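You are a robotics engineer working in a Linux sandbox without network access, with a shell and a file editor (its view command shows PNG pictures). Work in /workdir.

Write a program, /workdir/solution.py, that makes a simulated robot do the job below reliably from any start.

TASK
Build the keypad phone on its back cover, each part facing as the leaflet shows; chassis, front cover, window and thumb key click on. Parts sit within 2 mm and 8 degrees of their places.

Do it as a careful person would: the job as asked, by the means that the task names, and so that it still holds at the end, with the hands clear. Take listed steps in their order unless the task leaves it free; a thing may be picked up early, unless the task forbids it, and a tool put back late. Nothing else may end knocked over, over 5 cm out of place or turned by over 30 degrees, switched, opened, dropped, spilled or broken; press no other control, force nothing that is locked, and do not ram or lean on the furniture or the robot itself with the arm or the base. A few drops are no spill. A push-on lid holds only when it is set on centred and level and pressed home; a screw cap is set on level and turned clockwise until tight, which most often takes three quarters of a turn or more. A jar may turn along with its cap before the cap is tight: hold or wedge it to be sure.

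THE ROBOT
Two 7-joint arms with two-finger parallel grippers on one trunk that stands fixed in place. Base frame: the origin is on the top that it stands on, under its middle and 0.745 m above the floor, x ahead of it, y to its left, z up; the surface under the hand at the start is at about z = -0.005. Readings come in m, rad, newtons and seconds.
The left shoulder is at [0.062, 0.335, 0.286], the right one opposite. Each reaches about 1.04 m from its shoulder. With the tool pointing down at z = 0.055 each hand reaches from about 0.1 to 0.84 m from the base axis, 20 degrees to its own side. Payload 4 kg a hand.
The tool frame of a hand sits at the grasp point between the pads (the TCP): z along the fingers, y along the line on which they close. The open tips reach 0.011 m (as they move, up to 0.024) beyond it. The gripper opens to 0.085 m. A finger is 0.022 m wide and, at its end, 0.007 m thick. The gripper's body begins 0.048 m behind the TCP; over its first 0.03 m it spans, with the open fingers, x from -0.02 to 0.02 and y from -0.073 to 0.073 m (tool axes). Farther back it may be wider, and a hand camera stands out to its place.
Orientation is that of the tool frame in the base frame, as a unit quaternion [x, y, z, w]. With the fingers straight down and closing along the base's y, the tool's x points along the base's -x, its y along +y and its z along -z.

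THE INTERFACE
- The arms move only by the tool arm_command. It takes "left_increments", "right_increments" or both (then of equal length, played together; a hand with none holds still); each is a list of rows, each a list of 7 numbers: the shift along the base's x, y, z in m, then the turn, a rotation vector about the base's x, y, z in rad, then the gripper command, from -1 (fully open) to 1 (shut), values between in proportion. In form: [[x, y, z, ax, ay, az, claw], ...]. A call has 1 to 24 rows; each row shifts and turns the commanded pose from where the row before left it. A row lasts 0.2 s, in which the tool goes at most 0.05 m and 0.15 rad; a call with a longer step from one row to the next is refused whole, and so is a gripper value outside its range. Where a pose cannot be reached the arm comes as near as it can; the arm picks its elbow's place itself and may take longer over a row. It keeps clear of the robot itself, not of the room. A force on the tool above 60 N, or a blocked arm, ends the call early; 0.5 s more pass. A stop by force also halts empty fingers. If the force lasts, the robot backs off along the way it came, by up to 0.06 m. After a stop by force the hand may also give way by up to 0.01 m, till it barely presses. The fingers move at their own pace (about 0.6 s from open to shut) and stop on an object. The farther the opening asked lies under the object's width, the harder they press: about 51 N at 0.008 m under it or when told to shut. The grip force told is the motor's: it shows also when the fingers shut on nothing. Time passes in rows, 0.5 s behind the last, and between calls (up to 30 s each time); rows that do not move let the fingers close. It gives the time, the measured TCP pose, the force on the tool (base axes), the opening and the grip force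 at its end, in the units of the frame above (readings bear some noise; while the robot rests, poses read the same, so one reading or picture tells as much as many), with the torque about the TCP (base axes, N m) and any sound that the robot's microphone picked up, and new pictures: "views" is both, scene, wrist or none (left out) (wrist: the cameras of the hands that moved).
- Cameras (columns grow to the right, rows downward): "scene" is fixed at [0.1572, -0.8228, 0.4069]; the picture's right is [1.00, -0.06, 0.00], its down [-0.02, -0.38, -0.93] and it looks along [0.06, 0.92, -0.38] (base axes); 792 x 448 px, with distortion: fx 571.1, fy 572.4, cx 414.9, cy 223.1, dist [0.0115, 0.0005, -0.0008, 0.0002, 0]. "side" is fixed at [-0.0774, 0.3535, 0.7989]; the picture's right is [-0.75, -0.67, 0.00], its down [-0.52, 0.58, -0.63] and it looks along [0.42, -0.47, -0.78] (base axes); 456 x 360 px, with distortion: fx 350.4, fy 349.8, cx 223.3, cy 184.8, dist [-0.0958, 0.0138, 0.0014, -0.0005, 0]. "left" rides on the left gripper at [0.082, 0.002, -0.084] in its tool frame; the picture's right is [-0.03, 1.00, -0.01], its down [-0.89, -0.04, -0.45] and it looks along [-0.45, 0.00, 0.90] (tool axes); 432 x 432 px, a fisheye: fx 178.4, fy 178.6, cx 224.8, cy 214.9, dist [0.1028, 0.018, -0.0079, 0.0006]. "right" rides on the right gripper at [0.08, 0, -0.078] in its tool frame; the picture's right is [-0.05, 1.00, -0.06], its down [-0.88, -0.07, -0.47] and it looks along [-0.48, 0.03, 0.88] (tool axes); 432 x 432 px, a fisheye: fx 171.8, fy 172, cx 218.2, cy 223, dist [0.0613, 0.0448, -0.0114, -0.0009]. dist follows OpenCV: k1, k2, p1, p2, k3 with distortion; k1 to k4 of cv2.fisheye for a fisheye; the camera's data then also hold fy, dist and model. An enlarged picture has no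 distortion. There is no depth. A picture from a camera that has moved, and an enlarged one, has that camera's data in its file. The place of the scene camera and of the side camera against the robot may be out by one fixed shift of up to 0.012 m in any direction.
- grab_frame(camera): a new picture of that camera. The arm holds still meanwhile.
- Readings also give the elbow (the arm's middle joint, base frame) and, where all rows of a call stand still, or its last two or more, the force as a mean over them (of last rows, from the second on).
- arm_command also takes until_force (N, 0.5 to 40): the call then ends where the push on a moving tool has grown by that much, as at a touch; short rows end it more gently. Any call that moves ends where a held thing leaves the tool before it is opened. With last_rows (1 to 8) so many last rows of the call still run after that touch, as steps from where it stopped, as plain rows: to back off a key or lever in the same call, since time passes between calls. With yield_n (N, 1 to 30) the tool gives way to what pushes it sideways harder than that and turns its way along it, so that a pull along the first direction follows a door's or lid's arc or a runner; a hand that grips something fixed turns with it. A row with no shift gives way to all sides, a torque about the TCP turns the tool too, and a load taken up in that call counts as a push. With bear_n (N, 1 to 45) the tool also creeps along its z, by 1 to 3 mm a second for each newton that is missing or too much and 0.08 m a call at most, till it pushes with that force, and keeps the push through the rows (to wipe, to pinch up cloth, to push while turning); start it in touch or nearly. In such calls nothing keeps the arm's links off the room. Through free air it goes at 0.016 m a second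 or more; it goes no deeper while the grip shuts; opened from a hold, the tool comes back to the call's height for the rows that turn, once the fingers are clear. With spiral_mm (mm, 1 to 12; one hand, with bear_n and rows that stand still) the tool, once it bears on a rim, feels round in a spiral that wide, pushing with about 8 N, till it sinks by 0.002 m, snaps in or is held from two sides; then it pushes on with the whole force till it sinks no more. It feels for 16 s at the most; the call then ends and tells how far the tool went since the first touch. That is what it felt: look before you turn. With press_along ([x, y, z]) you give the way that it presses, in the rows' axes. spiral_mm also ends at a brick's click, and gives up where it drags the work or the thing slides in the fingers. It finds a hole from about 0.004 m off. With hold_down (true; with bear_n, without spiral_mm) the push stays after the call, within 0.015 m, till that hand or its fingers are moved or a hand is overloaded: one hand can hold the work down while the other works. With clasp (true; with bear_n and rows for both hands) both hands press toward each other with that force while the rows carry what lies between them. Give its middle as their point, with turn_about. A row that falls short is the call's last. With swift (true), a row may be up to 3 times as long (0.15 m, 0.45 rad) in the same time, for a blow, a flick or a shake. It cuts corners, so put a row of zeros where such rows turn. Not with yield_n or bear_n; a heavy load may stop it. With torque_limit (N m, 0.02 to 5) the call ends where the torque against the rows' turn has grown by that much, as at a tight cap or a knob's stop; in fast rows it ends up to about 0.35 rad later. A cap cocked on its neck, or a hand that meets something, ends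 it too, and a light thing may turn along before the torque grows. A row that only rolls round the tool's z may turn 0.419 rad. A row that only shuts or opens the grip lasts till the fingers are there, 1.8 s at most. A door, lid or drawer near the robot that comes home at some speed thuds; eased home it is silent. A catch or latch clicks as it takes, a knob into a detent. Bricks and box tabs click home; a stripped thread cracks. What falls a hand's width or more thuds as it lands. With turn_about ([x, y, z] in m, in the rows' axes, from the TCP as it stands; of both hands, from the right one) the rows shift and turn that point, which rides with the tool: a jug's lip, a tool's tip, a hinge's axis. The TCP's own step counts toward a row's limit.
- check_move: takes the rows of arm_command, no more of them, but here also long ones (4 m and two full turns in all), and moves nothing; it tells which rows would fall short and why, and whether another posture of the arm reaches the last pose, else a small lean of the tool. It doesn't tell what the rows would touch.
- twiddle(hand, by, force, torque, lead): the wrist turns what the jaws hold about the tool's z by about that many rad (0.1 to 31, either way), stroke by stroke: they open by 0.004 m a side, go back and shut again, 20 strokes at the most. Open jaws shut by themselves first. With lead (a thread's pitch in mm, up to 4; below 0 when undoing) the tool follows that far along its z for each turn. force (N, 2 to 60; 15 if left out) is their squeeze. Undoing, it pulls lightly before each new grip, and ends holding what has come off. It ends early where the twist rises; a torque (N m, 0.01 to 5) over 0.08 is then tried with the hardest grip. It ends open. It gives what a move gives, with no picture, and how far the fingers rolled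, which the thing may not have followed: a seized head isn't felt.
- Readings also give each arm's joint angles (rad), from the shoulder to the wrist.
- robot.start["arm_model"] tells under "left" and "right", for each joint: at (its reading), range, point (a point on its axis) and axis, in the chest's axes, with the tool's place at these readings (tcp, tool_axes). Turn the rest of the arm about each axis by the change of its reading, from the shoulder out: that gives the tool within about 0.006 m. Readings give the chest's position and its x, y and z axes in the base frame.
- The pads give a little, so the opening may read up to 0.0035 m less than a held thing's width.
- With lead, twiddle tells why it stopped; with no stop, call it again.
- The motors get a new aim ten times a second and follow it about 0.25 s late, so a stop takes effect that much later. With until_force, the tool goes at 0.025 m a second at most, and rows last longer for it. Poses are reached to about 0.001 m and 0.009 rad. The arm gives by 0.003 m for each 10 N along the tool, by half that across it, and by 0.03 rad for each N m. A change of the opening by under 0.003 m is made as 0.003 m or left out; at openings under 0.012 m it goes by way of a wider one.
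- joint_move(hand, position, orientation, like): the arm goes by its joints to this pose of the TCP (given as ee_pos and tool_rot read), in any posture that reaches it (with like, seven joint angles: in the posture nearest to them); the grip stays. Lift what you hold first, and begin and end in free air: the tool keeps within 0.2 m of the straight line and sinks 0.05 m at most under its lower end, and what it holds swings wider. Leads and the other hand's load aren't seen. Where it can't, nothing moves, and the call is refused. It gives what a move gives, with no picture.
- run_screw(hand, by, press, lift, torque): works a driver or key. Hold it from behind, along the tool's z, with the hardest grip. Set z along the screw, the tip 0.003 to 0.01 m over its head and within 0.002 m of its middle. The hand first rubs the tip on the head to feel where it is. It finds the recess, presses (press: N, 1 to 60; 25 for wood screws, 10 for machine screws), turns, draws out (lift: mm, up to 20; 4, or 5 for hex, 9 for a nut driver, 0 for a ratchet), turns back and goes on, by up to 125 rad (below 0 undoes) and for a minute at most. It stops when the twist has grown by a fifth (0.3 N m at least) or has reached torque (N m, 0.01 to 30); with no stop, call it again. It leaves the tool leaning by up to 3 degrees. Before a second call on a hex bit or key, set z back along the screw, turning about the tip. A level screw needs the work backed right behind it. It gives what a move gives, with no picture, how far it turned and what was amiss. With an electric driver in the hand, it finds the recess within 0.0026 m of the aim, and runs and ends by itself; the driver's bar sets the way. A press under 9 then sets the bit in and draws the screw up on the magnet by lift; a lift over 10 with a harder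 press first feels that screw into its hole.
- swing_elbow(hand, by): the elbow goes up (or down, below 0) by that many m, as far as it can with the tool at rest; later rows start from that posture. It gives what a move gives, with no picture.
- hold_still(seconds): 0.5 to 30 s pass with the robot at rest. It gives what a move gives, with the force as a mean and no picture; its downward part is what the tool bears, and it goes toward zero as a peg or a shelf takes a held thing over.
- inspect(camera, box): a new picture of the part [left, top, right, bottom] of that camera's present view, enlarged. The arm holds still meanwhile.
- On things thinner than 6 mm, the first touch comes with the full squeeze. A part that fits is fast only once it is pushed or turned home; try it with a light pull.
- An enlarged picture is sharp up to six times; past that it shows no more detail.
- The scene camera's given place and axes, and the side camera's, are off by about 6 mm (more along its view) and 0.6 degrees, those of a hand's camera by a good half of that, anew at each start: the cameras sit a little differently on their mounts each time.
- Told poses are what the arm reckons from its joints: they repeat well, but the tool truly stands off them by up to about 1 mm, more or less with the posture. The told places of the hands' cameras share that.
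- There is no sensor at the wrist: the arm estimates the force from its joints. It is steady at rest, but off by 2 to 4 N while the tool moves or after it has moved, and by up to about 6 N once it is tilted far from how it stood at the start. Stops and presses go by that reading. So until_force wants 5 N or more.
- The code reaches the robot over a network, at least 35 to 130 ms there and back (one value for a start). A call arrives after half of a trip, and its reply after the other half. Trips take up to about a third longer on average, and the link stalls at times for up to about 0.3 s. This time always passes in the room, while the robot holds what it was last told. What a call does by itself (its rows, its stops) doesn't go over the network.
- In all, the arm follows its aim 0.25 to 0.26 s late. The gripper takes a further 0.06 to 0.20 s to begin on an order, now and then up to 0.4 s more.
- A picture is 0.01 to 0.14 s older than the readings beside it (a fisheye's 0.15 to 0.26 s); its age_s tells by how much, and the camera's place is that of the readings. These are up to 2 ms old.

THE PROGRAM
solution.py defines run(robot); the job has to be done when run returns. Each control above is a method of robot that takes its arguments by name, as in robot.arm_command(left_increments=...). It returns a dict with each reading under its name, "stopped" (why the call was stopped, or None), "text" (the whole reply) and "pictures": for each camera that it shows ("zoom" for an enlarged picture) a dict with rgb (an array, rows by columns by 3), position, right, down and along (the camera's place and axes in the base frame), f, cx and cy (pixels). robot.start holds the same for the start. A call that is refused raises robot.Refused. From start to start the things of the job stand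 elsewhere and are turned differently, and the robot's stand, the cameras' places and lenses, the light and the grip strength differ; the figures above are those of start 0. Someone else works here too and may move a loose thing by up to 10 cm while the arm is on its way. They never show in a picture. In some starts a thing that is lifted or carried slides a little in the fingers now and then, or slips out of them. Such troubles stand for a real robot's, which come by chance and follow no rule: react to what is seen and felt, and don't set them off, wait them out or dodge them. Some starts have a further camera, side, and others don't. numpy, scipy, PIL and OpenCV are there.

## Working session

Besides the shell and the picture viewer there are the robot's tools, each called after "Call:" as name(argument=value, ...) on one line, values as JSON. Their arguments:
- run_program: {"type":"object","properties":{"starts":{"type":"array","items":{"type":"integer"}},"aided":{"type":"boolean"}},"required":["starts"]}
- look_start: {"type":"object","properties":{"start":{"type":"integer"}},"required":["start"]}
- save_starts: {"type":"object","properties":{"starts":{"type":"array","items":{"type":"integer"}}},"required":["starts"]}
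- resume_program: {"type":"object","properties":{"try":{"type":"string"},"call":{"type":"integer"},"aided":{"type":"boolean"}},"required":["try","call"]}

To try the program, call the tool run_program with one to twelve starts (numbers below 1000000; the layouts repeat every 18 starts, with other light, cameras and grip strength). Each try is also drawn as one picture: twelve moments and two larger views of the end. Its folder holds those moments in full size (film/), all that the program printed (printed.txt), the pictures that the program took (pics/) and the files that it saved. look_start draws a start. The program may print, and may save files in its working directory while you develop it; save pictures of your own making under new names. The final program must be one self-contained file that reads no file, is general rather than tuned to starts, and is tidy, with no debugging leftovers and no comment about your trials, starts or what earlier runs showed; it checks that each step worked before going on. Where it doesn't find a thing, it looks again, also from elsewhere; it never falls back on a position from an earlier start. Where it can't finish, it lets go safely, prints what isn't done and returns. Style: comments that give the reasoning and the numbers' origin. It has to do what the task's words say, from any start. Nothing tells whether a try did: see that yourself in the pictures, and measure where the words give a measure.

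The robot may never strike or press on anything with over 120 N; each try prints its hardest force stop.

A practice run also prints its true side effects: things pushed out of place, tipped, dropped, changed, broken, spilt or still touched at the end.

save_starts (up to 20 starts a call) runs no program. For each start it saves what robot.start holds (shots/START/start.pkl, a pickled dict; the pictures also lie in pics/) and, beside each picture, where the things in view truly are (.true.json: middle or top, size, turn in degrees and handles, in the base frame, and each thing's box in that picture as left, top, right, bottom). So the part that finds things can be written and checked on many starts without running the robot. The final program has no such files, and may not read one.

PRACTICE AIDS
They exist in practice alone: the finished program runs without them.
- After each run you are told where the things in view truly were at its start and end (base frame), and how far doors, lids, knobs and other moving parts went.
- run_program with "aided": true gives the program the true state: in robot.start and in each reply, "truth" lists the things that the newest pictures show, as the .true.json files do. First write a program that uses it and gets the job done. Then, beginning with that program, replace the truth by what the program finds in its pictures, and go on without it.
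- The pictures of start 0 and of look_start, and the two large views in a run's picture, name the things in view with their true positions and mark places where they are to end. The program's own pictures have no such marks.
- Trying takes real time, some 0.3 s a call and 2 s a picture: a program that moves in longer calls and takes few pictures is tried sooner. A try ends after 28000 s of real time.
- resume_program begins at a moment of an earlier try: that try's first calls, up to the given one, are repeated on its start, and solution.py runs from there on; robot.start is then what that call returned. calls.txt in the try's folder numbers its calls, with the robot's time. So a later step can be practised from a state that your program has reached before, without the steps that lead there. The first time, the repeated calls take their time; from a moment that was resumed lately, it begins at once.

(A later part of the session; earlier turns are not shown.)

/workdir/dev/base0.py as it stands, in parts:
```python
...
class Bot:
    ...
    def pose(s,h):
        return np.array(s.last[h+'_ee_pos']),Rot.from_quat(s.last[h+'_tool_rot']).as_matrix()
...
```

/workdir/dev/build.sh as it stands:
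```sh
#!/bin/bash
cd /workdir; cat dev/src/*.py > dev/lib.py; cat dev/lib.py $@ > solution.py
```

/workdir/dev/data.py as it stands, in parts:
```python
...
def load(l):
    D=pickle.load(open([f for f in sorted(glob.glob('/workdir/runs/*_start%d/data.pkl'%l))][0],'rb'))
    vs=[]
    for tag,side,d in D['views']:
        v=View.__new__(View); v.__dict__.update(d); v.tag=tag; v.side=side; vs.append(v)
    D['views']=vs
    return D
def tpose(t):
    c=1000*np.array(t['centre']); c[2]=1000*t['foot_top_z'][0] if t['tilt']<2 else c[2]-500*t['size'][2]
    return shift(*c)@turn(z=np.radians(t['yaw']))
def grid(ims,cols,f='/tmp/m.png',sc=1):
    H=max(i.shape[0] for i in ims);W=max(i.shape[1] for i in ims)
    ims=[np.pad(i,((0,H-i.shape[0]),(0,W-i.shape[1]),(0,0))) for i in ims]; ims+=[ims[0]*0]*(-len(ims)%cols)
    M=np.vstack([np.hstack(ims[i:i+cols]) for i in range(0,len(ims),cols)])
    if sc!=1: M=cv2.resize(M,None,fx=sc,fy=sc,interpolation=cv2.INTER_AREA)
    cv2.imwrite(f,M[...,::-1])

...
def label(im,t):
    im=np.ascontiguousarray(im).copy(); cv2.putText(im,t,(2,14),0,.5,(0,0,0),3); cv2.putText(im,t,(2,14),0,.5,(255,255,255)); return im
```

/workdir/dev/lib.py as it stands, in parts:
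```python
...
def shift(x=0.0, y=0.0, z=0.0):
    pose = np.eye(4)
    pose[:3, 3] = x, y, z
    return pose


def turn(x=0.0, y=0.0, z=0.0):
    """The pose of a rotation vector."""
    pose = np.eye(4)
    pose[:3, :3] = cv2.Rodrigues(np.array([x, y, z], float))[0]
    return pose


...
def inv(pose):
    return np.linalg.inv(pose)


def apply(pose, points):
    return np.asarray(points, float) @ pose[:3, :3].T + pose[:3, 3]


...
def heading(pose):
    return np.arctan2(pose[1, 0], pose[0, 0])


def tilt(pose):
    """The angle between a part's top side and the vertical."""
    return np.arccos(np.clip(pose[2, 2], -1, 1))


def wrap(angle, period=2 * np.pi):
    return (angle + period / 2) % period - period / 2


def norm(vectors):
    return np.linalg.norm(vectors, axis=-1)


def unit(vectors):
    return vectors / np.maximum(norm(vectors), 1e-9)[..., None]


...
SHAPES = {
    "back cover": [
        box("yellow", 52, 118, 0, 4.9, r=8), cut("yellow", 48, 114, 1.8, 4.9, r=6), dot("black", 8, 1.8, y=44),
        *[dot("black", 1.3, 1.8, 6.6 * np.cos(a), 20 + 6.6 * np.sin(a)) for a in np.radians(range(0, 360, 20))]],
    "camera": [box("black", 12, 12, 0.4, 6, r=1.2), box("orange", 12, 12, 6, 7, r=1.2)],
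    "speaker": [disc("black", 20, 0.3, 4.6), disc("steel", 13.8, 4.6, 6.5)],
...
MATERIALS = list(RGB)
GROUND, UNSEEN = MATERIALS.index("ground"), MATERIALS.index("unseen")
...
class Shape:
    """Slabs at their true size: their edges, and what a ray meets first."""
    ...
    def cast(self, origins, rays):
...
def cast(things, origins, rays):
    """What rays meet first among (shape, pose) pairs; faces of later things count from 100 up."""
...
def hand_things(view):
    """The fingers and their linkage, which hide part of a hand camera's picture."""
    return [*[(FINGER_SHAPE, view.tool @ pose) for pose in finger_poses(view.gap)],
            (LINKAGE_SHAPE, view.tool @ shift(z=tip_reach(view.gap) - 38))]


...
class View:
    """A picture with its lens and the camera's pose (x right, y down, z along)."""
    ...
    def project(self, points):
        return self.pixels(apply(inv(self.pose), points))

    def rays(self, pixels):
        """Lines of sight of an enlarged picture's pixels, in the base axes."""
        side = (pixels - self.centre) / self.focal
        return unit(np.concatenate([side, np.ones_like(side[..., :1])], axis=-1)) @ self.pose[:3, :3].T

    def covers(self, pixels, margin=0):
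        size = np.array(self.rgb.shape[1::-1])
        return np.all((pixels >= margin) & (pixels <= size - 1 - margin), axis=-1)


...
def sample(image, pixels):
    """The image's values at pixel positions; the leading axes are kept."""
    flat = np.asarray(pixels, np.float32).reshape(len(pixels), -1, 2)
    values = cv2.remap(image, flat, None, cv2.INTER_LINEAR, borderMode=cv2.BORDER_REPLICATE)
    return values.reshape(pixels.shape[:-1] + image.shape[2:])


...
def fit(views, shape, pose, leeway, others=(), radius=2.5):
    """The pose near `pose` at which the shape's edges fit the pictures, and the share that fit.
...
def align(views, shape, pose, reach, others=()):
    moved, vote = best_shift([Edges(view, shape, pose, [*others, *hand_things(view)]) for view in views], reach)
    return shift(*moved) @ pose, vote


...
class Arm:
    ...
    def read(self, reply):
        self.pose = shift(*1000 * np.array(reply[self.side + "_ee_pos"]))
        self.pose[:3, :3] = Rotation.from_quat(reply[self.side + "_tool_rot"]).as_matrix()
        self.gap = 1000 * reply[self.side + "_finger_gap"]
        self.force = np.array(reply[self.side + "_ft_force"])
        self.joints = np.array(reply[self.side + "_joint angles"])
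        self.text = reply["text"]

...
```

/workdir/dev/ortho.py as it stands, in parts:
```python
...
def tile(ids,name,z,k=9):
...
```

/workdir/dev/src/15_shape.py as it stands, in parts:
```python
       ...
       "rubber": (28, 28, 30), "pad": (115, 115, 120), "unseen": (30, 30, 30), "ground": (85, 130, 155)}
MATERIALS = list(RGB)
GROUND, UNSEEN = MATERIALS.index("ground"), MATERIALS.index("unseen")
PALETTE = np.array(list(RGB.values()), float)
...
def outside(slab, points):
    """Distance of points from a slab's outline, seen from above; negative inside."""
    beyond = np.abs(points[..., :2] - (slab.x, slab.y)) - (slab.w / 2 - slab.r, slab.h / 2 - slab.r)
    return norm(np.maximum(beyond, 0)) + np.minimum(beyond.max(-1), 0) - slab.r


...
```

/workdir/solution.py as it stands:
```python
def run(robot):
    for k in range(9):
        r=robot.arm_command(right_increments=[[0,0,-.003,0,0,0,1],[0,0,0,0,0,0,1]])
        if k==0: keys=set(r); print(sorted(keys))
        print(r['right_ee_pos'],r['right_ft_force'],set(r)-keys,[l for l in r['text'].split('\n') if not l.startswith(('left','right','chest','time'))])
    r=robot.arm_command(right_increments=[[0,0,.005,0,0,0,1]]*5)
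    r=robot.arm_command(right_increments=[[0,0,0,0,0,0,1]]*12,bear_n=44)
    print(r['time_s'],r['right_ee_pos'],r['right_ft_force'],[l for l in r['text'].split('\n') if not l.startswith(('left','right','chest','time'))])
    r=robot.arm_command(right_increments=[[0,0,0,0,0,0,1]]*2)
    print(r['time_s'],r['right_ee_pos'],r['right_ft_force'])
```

Call:
resume_program(try="013_start4", call=240)

```text
start 4: the program ran to its end; ended at 291 s after 12 calls; force stops 0; side effects: kp chassis is still touched; picture: runs/014_start4/film.png
truly, at the start (base frame, m): phone battery middle [0.389, 0.164, 0.01], turned -92.0 degrees; loudspeaker middle [0.353, 0.236, 0.003], turned -72.0 degrees; camera module middle [0.37, 0.291, 0.01], turned -84.0 degrees; buzzer motor middle [0.395, -0.058, 0.002], turned -105.0 degrees; earpiece middle [0.393, -0.121, 0.002], turned -100.0 degrees; main board middle [0.287, -0.067, 0.009], turned -76.0 degrees; screen module middle [0.258, -0.157, 0.009], turned -74.0 degrees; keypad middle [0.342, -0.153, 0.011], turned -84.0 degrees; chassis middle [0.24, 0.312, 0.006], turned -104.0 degrees; front cover middle [0.257, 0.176, 0.005], turned 97.0 degrees; screen window middle [0.272, -0.241, 0.008], turned -89.0 degrees; thumb key middle [0.37, -0.214, 0.002], turned 46.0 degrees; keypad phone leaflet middle [0.548, 0.035, 0.121], turned -87.0 degrees; back cover middle [0.304, 0.038, 0.003], turned -84.0 degrees; blue small plug middle [0.229, 0.423, -0.001], turned 162.0 degrees; green round plug middle [0.271, 0.479, 0.0], turned -174.0 degrees
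truly, at the end (base frame, m): phone battery middle [0.278, 0.035, 0.005], turned -84.0 degrees; loudspeaker middle [0.324, 0.04, 0.004], turned -66.0 degrees; camera module middle [0.349, 0.043, 0.004], turned -84.0 degrees; buzzer motor middle [0.395, -0.058, 0.002], turned -105.0 degrees; earpiece middle [0.393, -0.121, 0.002], turned -100.0 degrees; main board middle [0.287, -0.067, 0.009], turned -76.0 degrees; screen module middle [0.258, -0.157, 0.009], turned -74.0 degrees; keypad middle [0.342, -0.153, 0.011], turned -84.0 degrees; chassis middle [0.304, 0.038, 0.011], turned -84.0 degrees; front cover middle [0.257, 0.176, 0.005], turned 97.0 degrees; screen window middle [0.272, -0.241, 0.008], turned -89.0 degrees; thumb key middle [0.37, -0.214, 0.002], turned 46.0 degrees; back cover middle [0.304, 0.038, 0.002], turned -84.0 degrees; keypad phone leaflet middle [0.548, 0.035, 0.121], turned -87.0 degrees; blue small plug middle [0.229, 0.423, -0.001], turned 162.0 degrees; red small plug middle [0.12, 0.435, -0.001], turned -170.0 degrees
['chest axes', 'chest position', 'left_ee_pos', 'left_elbow', 'left_finger_gap', 'left_ft_force', 'left_grip_force', 'left_joint angles', 'left_tool_rot', 'left_wrist_torque', 'pictures', "right joints allow a turn about the tool's z of", 'right_ee_pos', 'right_elbow', 'right_finger_gap', 'right_ft_force', 'right_grip_force', 'right_joint angles', 'right_tool_rot', 'right_wrist_torque', 'stopped', 'text', 'time_s']
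[0.3034, 0.0369, 0.0396] [-0.1, 1.6, -1.0] set() []
[0.3035, 0.0371, 0.0366] [-0.4, 1.1, -1.4] set() []
[0.304, 0.0373, 0.0353] [-1.1, 1.0, 2.3] set() []
[0.304, 0.0374, 0.0351] [-0.9, 0.6, 6.8] set() []
[0.3041, 0.0374, 0.0348] [-2.1, -1.5, 13.6] set() []
[0.3041, 0.0376, 0.0348] [-2.9, -2.9, 19.3] set() []
[0.3037, 0.0374, 0.0337] [-3.6, -4.4, 24.9] {'heard'} ['heard: snap']
[0.3037, 0.0375, 0.0336] [-5.4, -6.8, 31.8] set() []
[0.3037, 0.0375, 0.0335] [-6.0, -8.6, 37.1] set() []
289.9 [0.3037, 0.037, 0.0332] [-6.3, -9.6, 42.7] []
290.9 [0.3037, 0.037, 0.0332] [-6.8, -10.0, 42.6]
```

```bash
cd /workdir/dev; ./build.sh; cat >> data.py <<'EOF'
def calibrated(l):
    D=load(l); K=pickle.load(open('/workdir/dev/calib.pkl','rb'))
    for v in D['views']: v.pose=v.told@K[l,v.side][0]
    D['cover']={s:K[l,s][1] for s in('left','right')}; D['scale']=(K[l,'left'][2]+K[l,'right'][2])/2
    return D
EOF
cat > label.py <<'EOF'
from data import *
out={}; C={}
for l in range(18):
    D=calibrated(l); bad=[]
    for n in SHAPES:
        V=[v for v in D['views'] if v.tag==n][-2:]; t=D['truth'][n]; sh=Shape(SHAPES[n],D['scale'])
        if len(V)<2: bad.append(n+' none'); continue
        if t['tilt']>5: continue
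        p,_=align(V,sh,tpose(t),[3,3,3]); p,s=fit(V,sh,p,[2,2,2,.02,.02,.05]); out[l,n]=V[0].side,p,s
        e=(p-tpose(t))[:3,3]
        if s<.45 or np.abs(e).max()>1.9: bad.append('%s %.2f %s'%(n,s,np.round(e,1)))
        if s<.3: continue
        for v in V+[v for v in D['views'] if v.tag=='tile' and v.covers(v.project(p[:3,3]),60)][:1]:
            px=v.project(apply(p,np.c_[np.random.uniform(-1,1,(3000,2))*[sh.body.w/2,sh.body.h/2],np.full(3000,sh.height)])); px=px[v.covers(px)]
            h=cast([(sh,p)],v.pose[:3,3],v.rays(px)); c=sample(v.rgb,px)
            for m in set(h.material[~h.upright])-{GROUND}:
                C.setdefault((n,MATERIALS[m]),[]).append(np.median(c[(h.material==m)&~h.upright],0))
    bad and print(l,bad)
pickle.dump(out,open('labels.pkl','wb')); pickle.dump(C,open('colours.pkl','wb'))
np.set_printoptions(precision=2,suppress=True)
for k,c in sorted(C.items(),key=lambda k:k[0][::-1]):
    c=np.array(c); g=np.log(c+10); L=g.mean(1); a=g[:,0]-g[:,1]; b=(g[:,0]+g[:,1])/2-g[:,2]
    print('%-20s'%' '.join(k[::-1]),np.median(c,0).astype(int),*[np.percentile(x,[2,50,98]) for x in(L,a,b)])
EOF
python3 label.py
```

```text
0 ['window none']
1 ['speaker 0.43 [-0.   0.4  0.9]']
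3 ['speaker 0.44 [0.7 0.7 0.9]']
4 ['speaker 0.42 [-0.4 -0.2 -0.8]']
5 ['speaker 0.42 [-0.2 -0.2  0.5]']
6 ['speaker 0.42 [0.9 0.9 1.7]']
7 ['speaker 0.45 [ 0.7  0.6 -0.2]']
10 ['chassis 0.86 [ 2.1 -0.3  0.5]']
11 ['speaker 0.43 [-0.1 -0.4  0.5]']
12 ['camera none']
13 ['speaker 0.45 [-0.1  0.2  0.9]']
14 ['speaker 0.41 [ 1.   0.1 -0.5]']
black back cover     [77 60 42] [3.82 4.23 5.29] [-0.02  0.18  0.37] [0.04 0.29 1.05]
black board          [76 77 72] [3.75 4.43 4.88] [-0.3  -0.05  0.05] [-0.05  0.03  0.16]
black chassis        [54 54 55] [3.97 4.16 4.4 ] [-0.11  0.    0.07] [-0.1  -0.02  0.08]
black earpiece       [55 50 50] [3.92 4.14 4.47] [-0.02  0.06  0.49] [-0.07  0.04  0.3 ]
black front cover    [74 57 30] [3.81 4.09 4.64] [0.05 0.23 0.4 ] [0.32 0.65 1.12]
black speaker        [46 48 49] [3.8  4.04 4.54] [-0.15 -0.02  0.05] [-0.16 -0.03  0.09]
black window         [50 51 53] [3.93 4.11 4.37] [-0.14 -0.02  0.08] [-0.13 -0.03  0.09]
blue battery         [ 79  96 146] [4.52 4.74 5.17] [-0.27 -0.19 -0.06] [-0.69 -0.47 -0.22]
clear window         [86 96 98] [4.4  4.65 4.87] [-0.24 -0.09 -0.01] [-0.15 -0.07  0.01]
glass screen         [39 41 41] [3.61 3.92 4.37] [-0.14 -0.04  0.07] [-0.18 -0.06  0.04]
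gold battery         [172 136  59] [4.45 4.81 5.42] [-0.01  0.19  0.3 ] [0.23 0.83 1.41]
gold board           [183 164  89] [4.79 5.02 5.18] [0.01 0.12 0.23] [0.41 0.63 0.8 ]
gold buzzer          [226 206  89] [4.81 5.13 5.49] [-0.03  0.14  0.25] [0.16 0.83 1.18]
green board          [ 63 103  72] [4.28 4.49 4.7 ] [-0.7  -0.43 -0.28] [-0.01  0.11  0.26]
green keypad         [ 59 122  68] [4.18 4.5  4.82] [-1.01 -0.64 -0.45] [0.04 0.21 0.37]
grey keypad          [82 86 87] [4.34 4.55 4.84] [-0.15 -0.02  0.07] [-0.1  -0.04  0.08]
orange camera        [173 108  74] [4.46 4.79 5.1 ] [0.28 0.43 0.6 ] [0.41 0.55 1.28]
orange screen        [168 103  58] [4.46 4.72 4.97] [0.31 0.46 0.57] [0.42 0.64 1.28]
red earpiece         [142  55  56] [4.21 4.45 4.72] [0.61 0.83 1.09] [0.2  0.46 0.91]
red keypad           [156  58  57] [4.17 4.5  4.8 ] [0.67 0.89 1.15] [0.27 0.43 1.01]
steel board          [154 157 157] [4.97 5.11 5.34] [-0.12 -0.01  0.08] [-0.08 -0.02  0.09]
steel chassis        [148 149 151] [4.83 5.07 5.29] [-0.11  0.    0.07] [-0.09 -0.01  0.09]
steel screen         [179 181 186] [4.88 5.27 5.53] [-0.1  -0.01  0.08] [-0.04  0.    0.09]
steel speaker        [204 201 198] [4.94 5.36 5.58] [-0.11  0.    0.07] [-0.07  0.    0.13]
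steel thumb key      [125 127 123] [4.65 4.91 5.23] [-0.11  0.    0.07] [-0.03  0.02  0.13]
white keypad         [166 164 159] [4.94 5.15 5.38] [-0.1   0.02  0.1 ] [-0.02  0.04  0.15]
yellow back cover    [174 132  47] [4.57 4.73 5.02] [0.11 0.27 0.39] [0.71 0.98 1.47]
yellow front cover   [180 136  51] [4.52 4.77 4.98] [0.12 0.27 0.39] [0.74 1.03 1.51]
```

```bash
cd /workdir/dev; cat > src/35_spot.py <<'EOF'
# ------------------------------------------------------------------ spotting parts

def overhead(views, low, high, z, pitch):
    """Join pictures taken from one place into a single one that looks straight down.

    It shows the rectangle low..high of the plane at height z, at `pitch` mm a pixel.
    What the hand hides or no picture holds is black and marked as not `seen`.
    """
    eye = views[0].pose[:3, 3]
    columns, rows = np.round((np.asarray(high) - low) / pitch).astype(int)
    view = View({"rgb": np.zeros((rows, columns, 3)), "f": (eye[2] - z) / pitch, "position": eye / 1000,
                 "cx": (eye[0] - low[0]) / pitch, "cy": (high[1] - eye[1]) / pitch,
                 "right": (1, 0, 0), "down": (0, -1, 0), "along": (0, 0, -1)})
    view.tool, view.gap, view.pitch = views[0].tool, views[0].gap, pitch
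    view.spots = np.stack(np.broadcast_arrays(
        low[0] + pitch * np.arange(columns), high[1] - pitch * np.arange(rows)[:, None], z), axis=-1)
    view.seen = np.zeros((rows, columns), bool)
    for source in views:
        pixels = source.project(view.spots)
        inside = source.covers(pixels, 1)
        smooth = cv2.GaussianBlur(source.rgb, (0, 0), 0.35 * source.focal[0] / view.focal[0])
        view.rgb[inside] = sample(smooth, pixels)[inside]
        view.seen |= inside
    coarse = view.spots[::4, ::4]
    free = np.isinf(cast(hand_things(view), eye, unit(coarse - eye).reshape(-1, 3)).depth)
    view.seen &= np.kron(free.reshape(coarse.shape[:2]), np.ones((4, 4), bool))[:rows, :columns]
    view.rgb[~view.seen] = 0
    return view


EOF
./build.sh; cat >> data.py <<'EOF'
def maps(D,pitch=1.):
    out=[]
    for s in('left','right'):
        V=[v for v in D['views'] if v.tag=='tile' and v.side==s]
        out.append(overhead(V,(0,-140 if s=='left' else -460),(540,460 if s=='left' else 140),D['cover'][s][2,3]+9,pitch))
    return out
EOF
python3 - <<'EOF'
from data import *
ims=[]
for l in(2,3,5,6,7,8,9,11,12,14,16,17):
    a,b=maps(calibrated(l)); M=np.zeros((920,540,3),np.uint8); M[:600]=a.rgb; M[320:][b.seen]=b.rgb[b.seen]; ims.append(label(np.rot90(M)[30:-10],str(l)))
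grid(ims,3,sc=.7)
EOF
```

```text
(no output)
```

View /tmp/m.png

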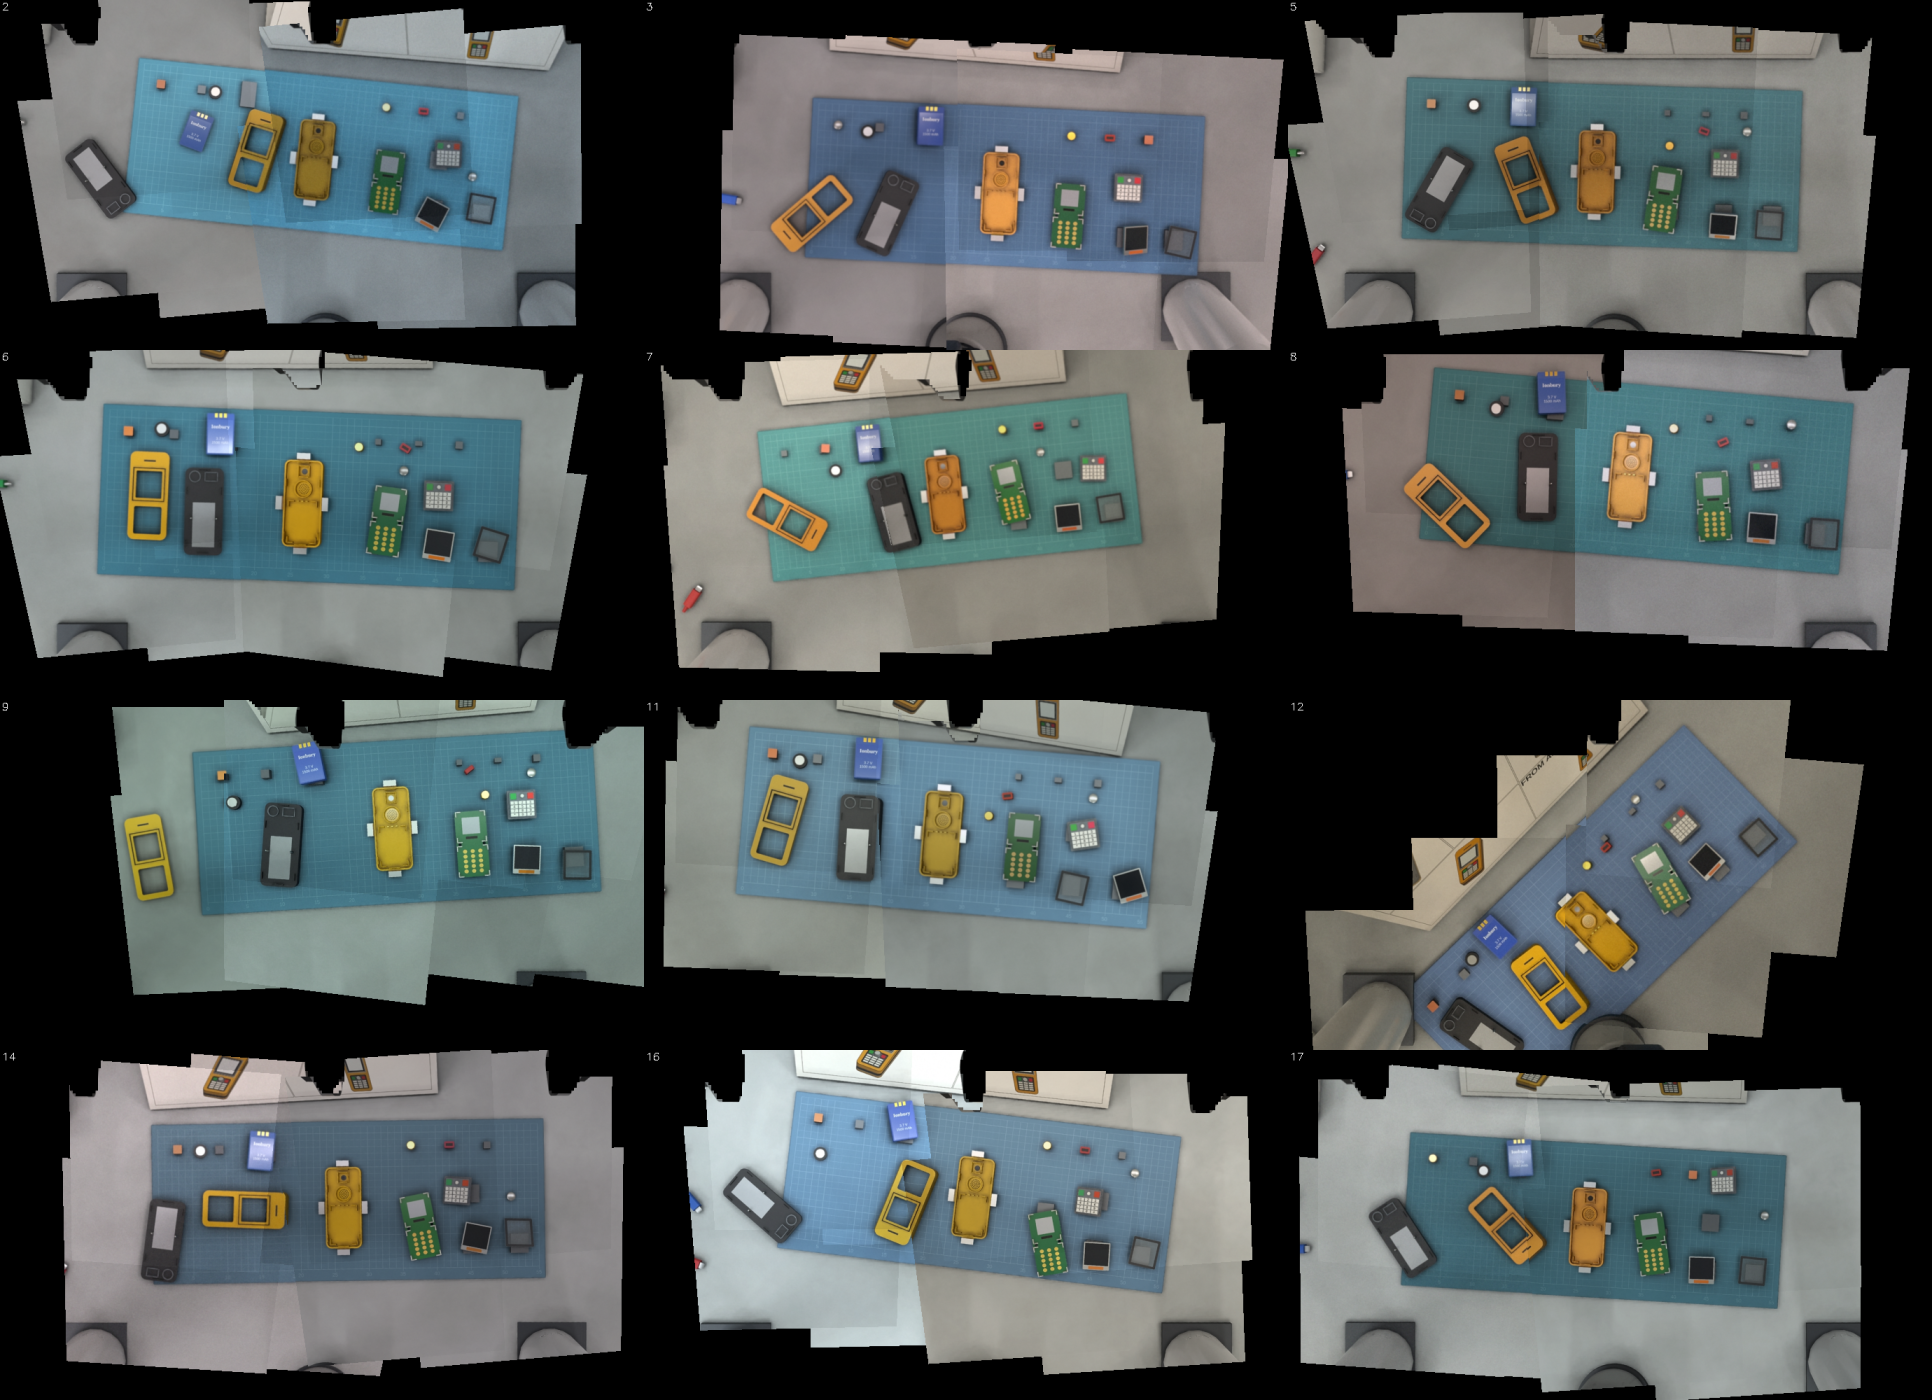

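```bash
cd /workdir/dev; python3 - <<'EOF'
s=open('src/15_shape.py').read()
a=s.index('RGB = {'); b=s.index('MATERIALS =')
s=s[:a]+'''RGB = {"yellow": (178, 130, 30), "black": (52, 52, 54), "orange": (180, 98, 35), "steel": (145, 146, 147),
       "blue": (52, 72, 150), "gold": (190, 160, 60), "red": (148, 42, 45), "green": (48, 108, 60),
       "glass": (39, 41, 42), "grey": (80, 84, 85), "white": (170, 168, 164), "clear": (84, 96, 100),
       "rubber": (28, 28, 30), "pad": (100, 100, 104), "unseen": (30, 30, 30), "ground": (85, 130, 155)}
'''+s[b:]
open('src/15_shape.py','w').write(s)
s=open('src/10_models.py').read()
s+='''# seat: where the part's underside belongs, in the back cover's axes; base: the part that bears it;
# period: the turn after which it looks the same (0 if round); tips: how far over its underside the
# fingertips must stay to clear the lips round its seat; lip: the height of those lips; press: the spot
# on its top that takes a fingertip; clicks: whether it snaps on.
Part = namedtuple("Part", "seat base period tips lip press clicks")
PARTS = {      # in the leaflet's order
    "back cover": Part((0, 0, 0), None, 360, 0, 0, None, False),
    "camera": Part((0, 44, 1.8), "back cover", 90, 3.3, 3, (0, 0, 7), False),
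    "speaker": Part((0, 20, 1.8), "back cover", 0, 1.8, 3, (0, 0, 6.8), False),
    "battery": Part((0, -25.4, 1.8), "back cover", 360, 3.5, 3, (0, 0, 7.5), False),
    "chassis": Part((0, 0, 5), "back cover", 360, 3, 4.5, (0, 0, 7), True),
    "earpiece": Part((9, 47, 12), "chassis", 180, 2.8, 2.5, (0, 0, 6), False),
    "buzzer": Part((-13, 47, 12), "chassis", 0, 2.5, 2.5, (0, 0, 6), False),
    "board": Part((0, -9, 12), "chassis", 360, 0.8, 6.5, (0, -12, 3), False),
    "keypad": Part((0, -33, 15), "board", 360, 1.2, 2.3, (0, -5, 7), False),
    "screen": Part((0, 15, 15), "board", 360, 1.2, 2.3, (0, 0, 4.1), False),
    "front cover": Part((0, 0, 12), "chassis", 360, 2.5, 7.5, (0, -5, 11.3), True),
    "thumb key": Part((0, -21.8, 22), "keypad", 0, 1, 2.5, (0, 0, 4.6), True),
    "window": Part((0, 15, 21.5), "front cover", 180, 0.4, 1.8, (0, 0, 2.4), True),
}


'''
open('src/10_models.py','w').write(s)
EOF
cat >> src/35_spot.py <<'EOF'
def tone(rgb):
    """Log brightness and two log colour ratios, each in units of its usual scatter."""
    mix = np.array([[1 / 3, 1 / 3, 1 / 3], [1, -1, 0], [0.5, 0.5, -1]]).T / (0.25, 0.1, 0.15)
    return np.log(np.asarray(rgb, np.float32) + 10) @ mix.astype(np.float32)


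def resemblance(tones, material):
    """From 0 to 1. The lamp's sheen pales plastic and brightens metal."""
    colour = PALETTE[material]
    looks = [np.hypot(colour, sheen * colour.max()) for sheen in (0, 0.25, 0.5)]
    if MATERIALS[material] in ("gold", "steel"):
        looks += [np.minimum(colour * gain, 255) for gain in (1.5, 2.5)]
    return 1 / (1 + np.min([((tones - tone(look)) ** 2).sum(-1) for look in looks], axis=0) / 6)


def stencils(materials, band):
    """For each material in a map of materials: +1 spread over it, -1 over a band round it, by its weight."""
    masks = {m: (materials == m).astype(np.float32) for m in np.unique(materials)
             if MATERIALS[m] not in ("ground", "clear", "unseen")}
    total = sum(np.sqrt(mask.sum()) for mask in masks.values())
    for material, mask in masks.items():
        around = cv2.dilate(mask, cv2.getStructuringElement(cv2.MORPH_ELLIPSE, (2 * band + 1,) * 2)) - mask
        yield material, (mask / mask.sum() - around / around.sum()) * np.sqrt(mask.sum()) / total


def spot(view, shape, period, count):
    """The poses at which a part's top side matches an overhead picture best, with their scores."""
    step = max(1, int(round(min(shape.radius / 12, 2) / view.pitch)))
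    pitch = step * view.pitch
    tones = tone(cv2.GaussianBlur(view.rgb, (0, 0), 0.3 * step)[::step, ::step])
    half = int(shape.radius / pitch) + 4
    xs, ys = np.meshgrid(*[np.arange(-3 * half - 1, 3 * half + 2) * pitch / 3] * 2)
    origins = np.stack([xs, -ys, 50 + 0 * xs], axis=-1).reshape(-1, 3)
    top = shape.cast(origins, np.tile((0.0, 0, -1), (len(origins), 1))).material.reshape(xs.shape)
    yaws = np.arange(0, period or 1, 7.5)
    scores = np.zeros((len(yaws), *tones.shape[:2]), np.float32)
    for material, stencil in stencils(top, 6):
        alike = resemblance(tones, material) * view.seen[::step, ::step]
        for score, yaw in zip(scores, yaws):
            turned = cv2.warpAffine(stencil, cv2.getRotationMatrix2D((3 * half + 1,) * 2, yaw, 1), xs.shape)
            score += cv2.filter2D(alike, -1, 9 * cv2.resize(turned, (2 * half + 1,) * 2, interpolation=cv2.INTER_AREA))
    best, found = scores.max(0) * view.seen[::step, ::step], []
    for _ in range(count):
        row, column = np.unravel_index(best.argmax(), best.shape)
        yaw = np.radians(yaws[scores[:, row, column].argmax()])
        found.append((best[row, column], shift(*view.spots[row * step, column * step]) @ turn(z=yaw) @ shift(z=-shape.body.z1)))
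        cv2.circle(best, (int(column), int(row)), int(shape.body.w / 2 / pitch) + 1, -1, -1)
    return found


EOF
./build.sh; cat > /tmp/t.py <<'EOF'
import sys; sys.path.insert(0,'/workdir/dev')
from data import *
import time
R={}
for l in range(18):
    D=calibrated(l); t0=time.time(); M=maps(D)
    for n in SHAPES:
        sh=Shape(SHAPES[n],1 if n=='back cover' else D['scale']); c=sorted([c for m in M for c in spot(m,sh,PARTS[n].period,5)],key=lambda c:-c[0]); p=tpose(D['truth'][n])
        tr=[k for k in c if norm((k[1]-p)[:2,3])<9]
        def free(q): return all(outside(Shape(SHAPES[m][:1],D['scale']).body,apply(inv(tpose(D['truth'][m])),q[:3,3]))>(12 if m=='back cover' else 3) for m in SHAPES)
        fa=[k for k in c if norm((k[1]-p)[:2,3])>=9]; fr=[k for k in fa if free(k[1])]
        R.setdefault(n,[]).append([tr[0][0] if tr else 0,fa[0][0],fr[0][0] if fr else 0,abs(wrap(np.degrees(heading(tr[0][1])-heading(p)),PARTS[n].period or 1e-3)) if tr else 0])
print(time.time()-t0)
for n,r in R.items():
    r=np.array(r); print('%-12s'%n,'true',' '.join('%2d'%(100*x) for x in r[:,0]),'| false max %d free max %d'%(100*r[:,1].max(),100*r[:,2].max()),'lose',np.flatnonzero(r[:,0]<r[:,2]+.03),'yaw',[(i,int(y)) for i,y in enumerate(r[:,3]) if y>8])
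EOF
sed -i 's/overhead(V,(0,-140/overhead(V,(-50,-140/' data.py; python3 /tmp/t.py
```

```text
11.499763488769531
back cover   true 42 44 57 36 36 39 39 47 31 33 50 31 41 43 54 43 57 49 | false max 37 free max 18 lose [] yaw []
camera       true 66 63 68 46 60 55 60 52 55 46 45 64 54 69 58 54 47 67 | false max 40 free max 24 lose [] yaw []
speaker      true 46 47 43 42 44 48 44 42 38 38 43 47 38 50 30 48 31 52 | false max 29 free max 27 lose [] yaw []
battery      true 38 20 37 29 26 20 23 15 44 34 32 29 36 40  0 31 19 21 | false max 28 free max 27 lose [ 1  3  7 14 16] yaw []
chassis      true 50 49 46 44 49 54 55 55 40 43 41 43 39 45 43 45 38 49 | false max 35 free max 27 lose [] yaw []
buzzer       true 64 65 31 56 59 57 48 50 55 45 62 63 54 63 39 64 32 36 | false max 44 free max 0 lose [] yaw []
earpiece     true 39 29 37 34 33 36 47 29 45  0 38 39 31 29 41 40 46 38 | false max 23 free max 23 lose [9] yaw []
board        true 44 42 39 41 37 39 45 35 40 36 45 36 50 46 40 49 47 46 | false max 21 free max 21 lose [] yaw []
screen       true 47 46 40 35 48 32 57 49 44 48 46 43 35 45 35 48 50 48 | false max 26 free max 26 lose [] yaw []
keypad       true 38 34 32 25 36 38 41 34 35 23 35 29 27 32 29 32 29 36 | false max 16 free max 16 lose [] yaw []
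front cover  true 33 42 40 25 40 35 36 29 29 20 34 32 23 41 39 32 34 38 | false max 27 free max 27 lose [] yaw []
window       true 37 35 23 26 29 29 32 35 28 26 31 33 23 33 19 31 35 30 | false max 35 free max 23 lose [14] yaw []
thumb key    true 62  0 54 40 44 53 61 45 59 55 49 48  0 60 45 51 38 57 | false max 53 free max 51 lose [ 1  3  4  7 12 16] yaw []
```

```bash
cd /workdir/dev; python3 - <<'EOF'
s=open('src/35_spot.py').read()
s=s.replace('''    looks = [np.hypot(colour, sheen * colour.max()) for sheen in (0, 0.25, 0.5)]
    if MATERIALS[material] in ("gold", "steel"):
        looks += [np.minimum(colour * gain, 255) for gain in (1.5, 2.5)]
''','''    looks = [np.hypot(colour, sheen * colour.max()) for sheen in (0, 0.25, 0.5)] + GLARE.get(MATERIALS[material], [])
''')
s+='''def likeness(view, shape, pose, others=()):
    """From 0 to 1: how far the picture shows the shape's colours where its top faces should be."""
    pixels = view.project(apply(pose, shape.points))
    pixels = np.stack(np.meshgrid(*np.linspace(pixels.min(0), pixels.max(0), 60).T), axis=-1).reshape(-1, 2)
    hits = cast([(shape, pose), *others, *hand_things(view)], view.pose[:3, 3], view.rays(pixels))
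    colours = sample(view.rgb, pixels)
    shown = view.covers(pixels) & (hits.face >= 0) & (hits.face < 99) & (hits.upright == (tilt(pose) % np.pi > 1 > np.pi / 2 - 0.6 > abs(tilt(pose) - np.pi / 2)))
    masks = {m: shown & (hits.material == m) for m in np.unique(hits.material[shown]) if MATERIALS[m] != "clear"}
    if not masks:
        return 0.0
    alike = [resemblance(tone(np.median(colours[mask], axis=0)), material) for material, mask in masks.items()]
    return float(np.exp(np.average(np.log(alike), weights=[mask.sum() ** 0.25 for mask in masks.values()])))


'''.replace("(tilt(pose) % np.pi > 1 > np.pi / 2 - 0.6 > abs(tilt(pose) - np.pi / 2))","(abs(pose[2, 2]) < 0.5)")
open('src/35_spot.py','w').write(s)
s=open('src/15_shape.py').read()
s=s.replace("MATERIALS = list",'''GLARE = {"blue": [(140, 150, 215)], "gold": [(250, 230, 95), (255, 250, 160), (255, 250, 205)],
         "steel": [(205, 205, 205), (255, 255, 255)]}
MATERIALS = list''')
open('src/15_shape.py','w').write(s)
s=open('/tmp/t.py').read()
s=s.replace("c=sorted([c for m in M for c in spot(m,sh,PARTS[n].period,5)]","c=sorted([two(m,sh,*c) for m in M for c in spot(m,sh,PARTS[n].period,4 if sh.radius>12 else 14)]")
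s=s.replace("R={}",'''R={}; ALL={}
def two(m,sh,s,p):
    q,e=fit([m],sh,p,[2,2,5,.03,.03,.08],radius=3); k=likeness(m,sh,q); return (s*e*k)**.5,q,(s,e,k)''').replace("        tr=[k","        ALL[l,n]=c\n        tr=[k")+"pickle.dump(ALL,open('/tmp/all.pkl','wb'))"
open('/tmp/t.py','w').write(s)
EOF
./build.sh; python3 /tmp/t.py
```

```text
15.090084552764893
back cover   true 38 37 34 27 31 30 28 24 19 25 40 25 31 33 41 32 40 32 | false max 31 free max 9 lose [] yaw []
camera       true 75 71 75 55 66 60 61 62 60 52 55 70 60 75 66 60 54 74 | false max 31 free max 22 lose [] yaw []
speaker      true 48 52 47 47 50 51 46 46 42 40 49 50 46 54 35 54 39 47 | false max 27 free max 27 lose [] yaw []
battery      true 47 40 43 41 38 38 41 40 48 39 39 37 48 49 39 34 32 43 | false max 23 free max 17 lose [] yaw []
chassis      true 62 63 60 57 62 59 61 65 47 57 51 57 55 58 55 52 51 60 | false max 41 free max 22 lose [] yaw []
buzzer       true 58 59 51 69 56 56 48 48 54 53 63 54 57 61 52 66 51 62 | false max 42 free max 26 lose [] yaw []
earpiece     true 35 27 34 31 34 35 44 25 42 11 36 37 29 27 40 37 47 37 | false max 17 free max 17 lose [9] yaw []
board        true 49 48 42 48 43 47 51 44 47 40 47 43 54 50 46 53 53 50 | false max 24 free max 22 lose [] yaw []
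screen       true 48 46 40 32 47 33 52 44 44 43 46 45 35 46 38 47 50 48 | false max 17 free max 17 lose [] yaw []
keypad       true 39 34 32 28 35 36 38 34 35 25 35 30 30 31 31 33 30 33 | false max 11 free max 11 lose [] yaw []
front cover  true 30 36 36 25 34 30 32 26 28 23 32 32 22 32 31 29 31 32 | false max 20 free max 20 lose [] yaw []
window       true 51 54 33 43 46 46 49 49 44 36 50 49 41 48 33 46 51 45 | false max 29 free max 22 lose [] yaw []
thumb key    true 50 43 48 44 45 51 57 49 51 43 52 47 34 48 41 46 44 53 | false max 66 free max 52 lose [ 1  2 12 14] yaw []
```

```bash
cd /workdir/dev; cp /tmp/t.py spot_test.py; python3 - <<'EOF'
from data import *
ALL=pickle.load(open('/tmp/all.pkl','rb')); ims=[]
for l in range(18):
    D=calibrated(l); p=tpose(D['truth']['thumb key'])
    def free(q): return all(outside(Shape(SHAPES[m][:1],D['scale']).body,apply(inv(tpose(D['truth'][m])),q[:3,3]))>(12 if m=='back cover' else 3) for m in SHAPES)
    c=ALL[l,'thumb key']
    for k in [k for k in c if norm((k[1]-p)[:2,3])<9][:1]+[k for k in c if free(k[1])][:2]:
        v=max([v for v in D['views'] if v.tag=='tile'],key=lambda v:-np.abs(v.project(k[1][:3,3])-216).max())
        ims.append(label(cv2.resize(cv2.getRectSubPix(v.rgb,(50,50),tuple(v.project(k[1][:3,3]).tolist())),(150,150),interpolation=cv2.INTER_CUBIC),'%d: %d %d %d'%(l,*[100*x for x in k[2]])))
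    v=[v for v in D['views'] if v.tag=='thumb key'][1]; ims.append(cv2.resize(v.rgb,(150,150),interpolation=cv2.INTER_AREA))
grid(ims,12)
EOF
```

```text
(no output)
```

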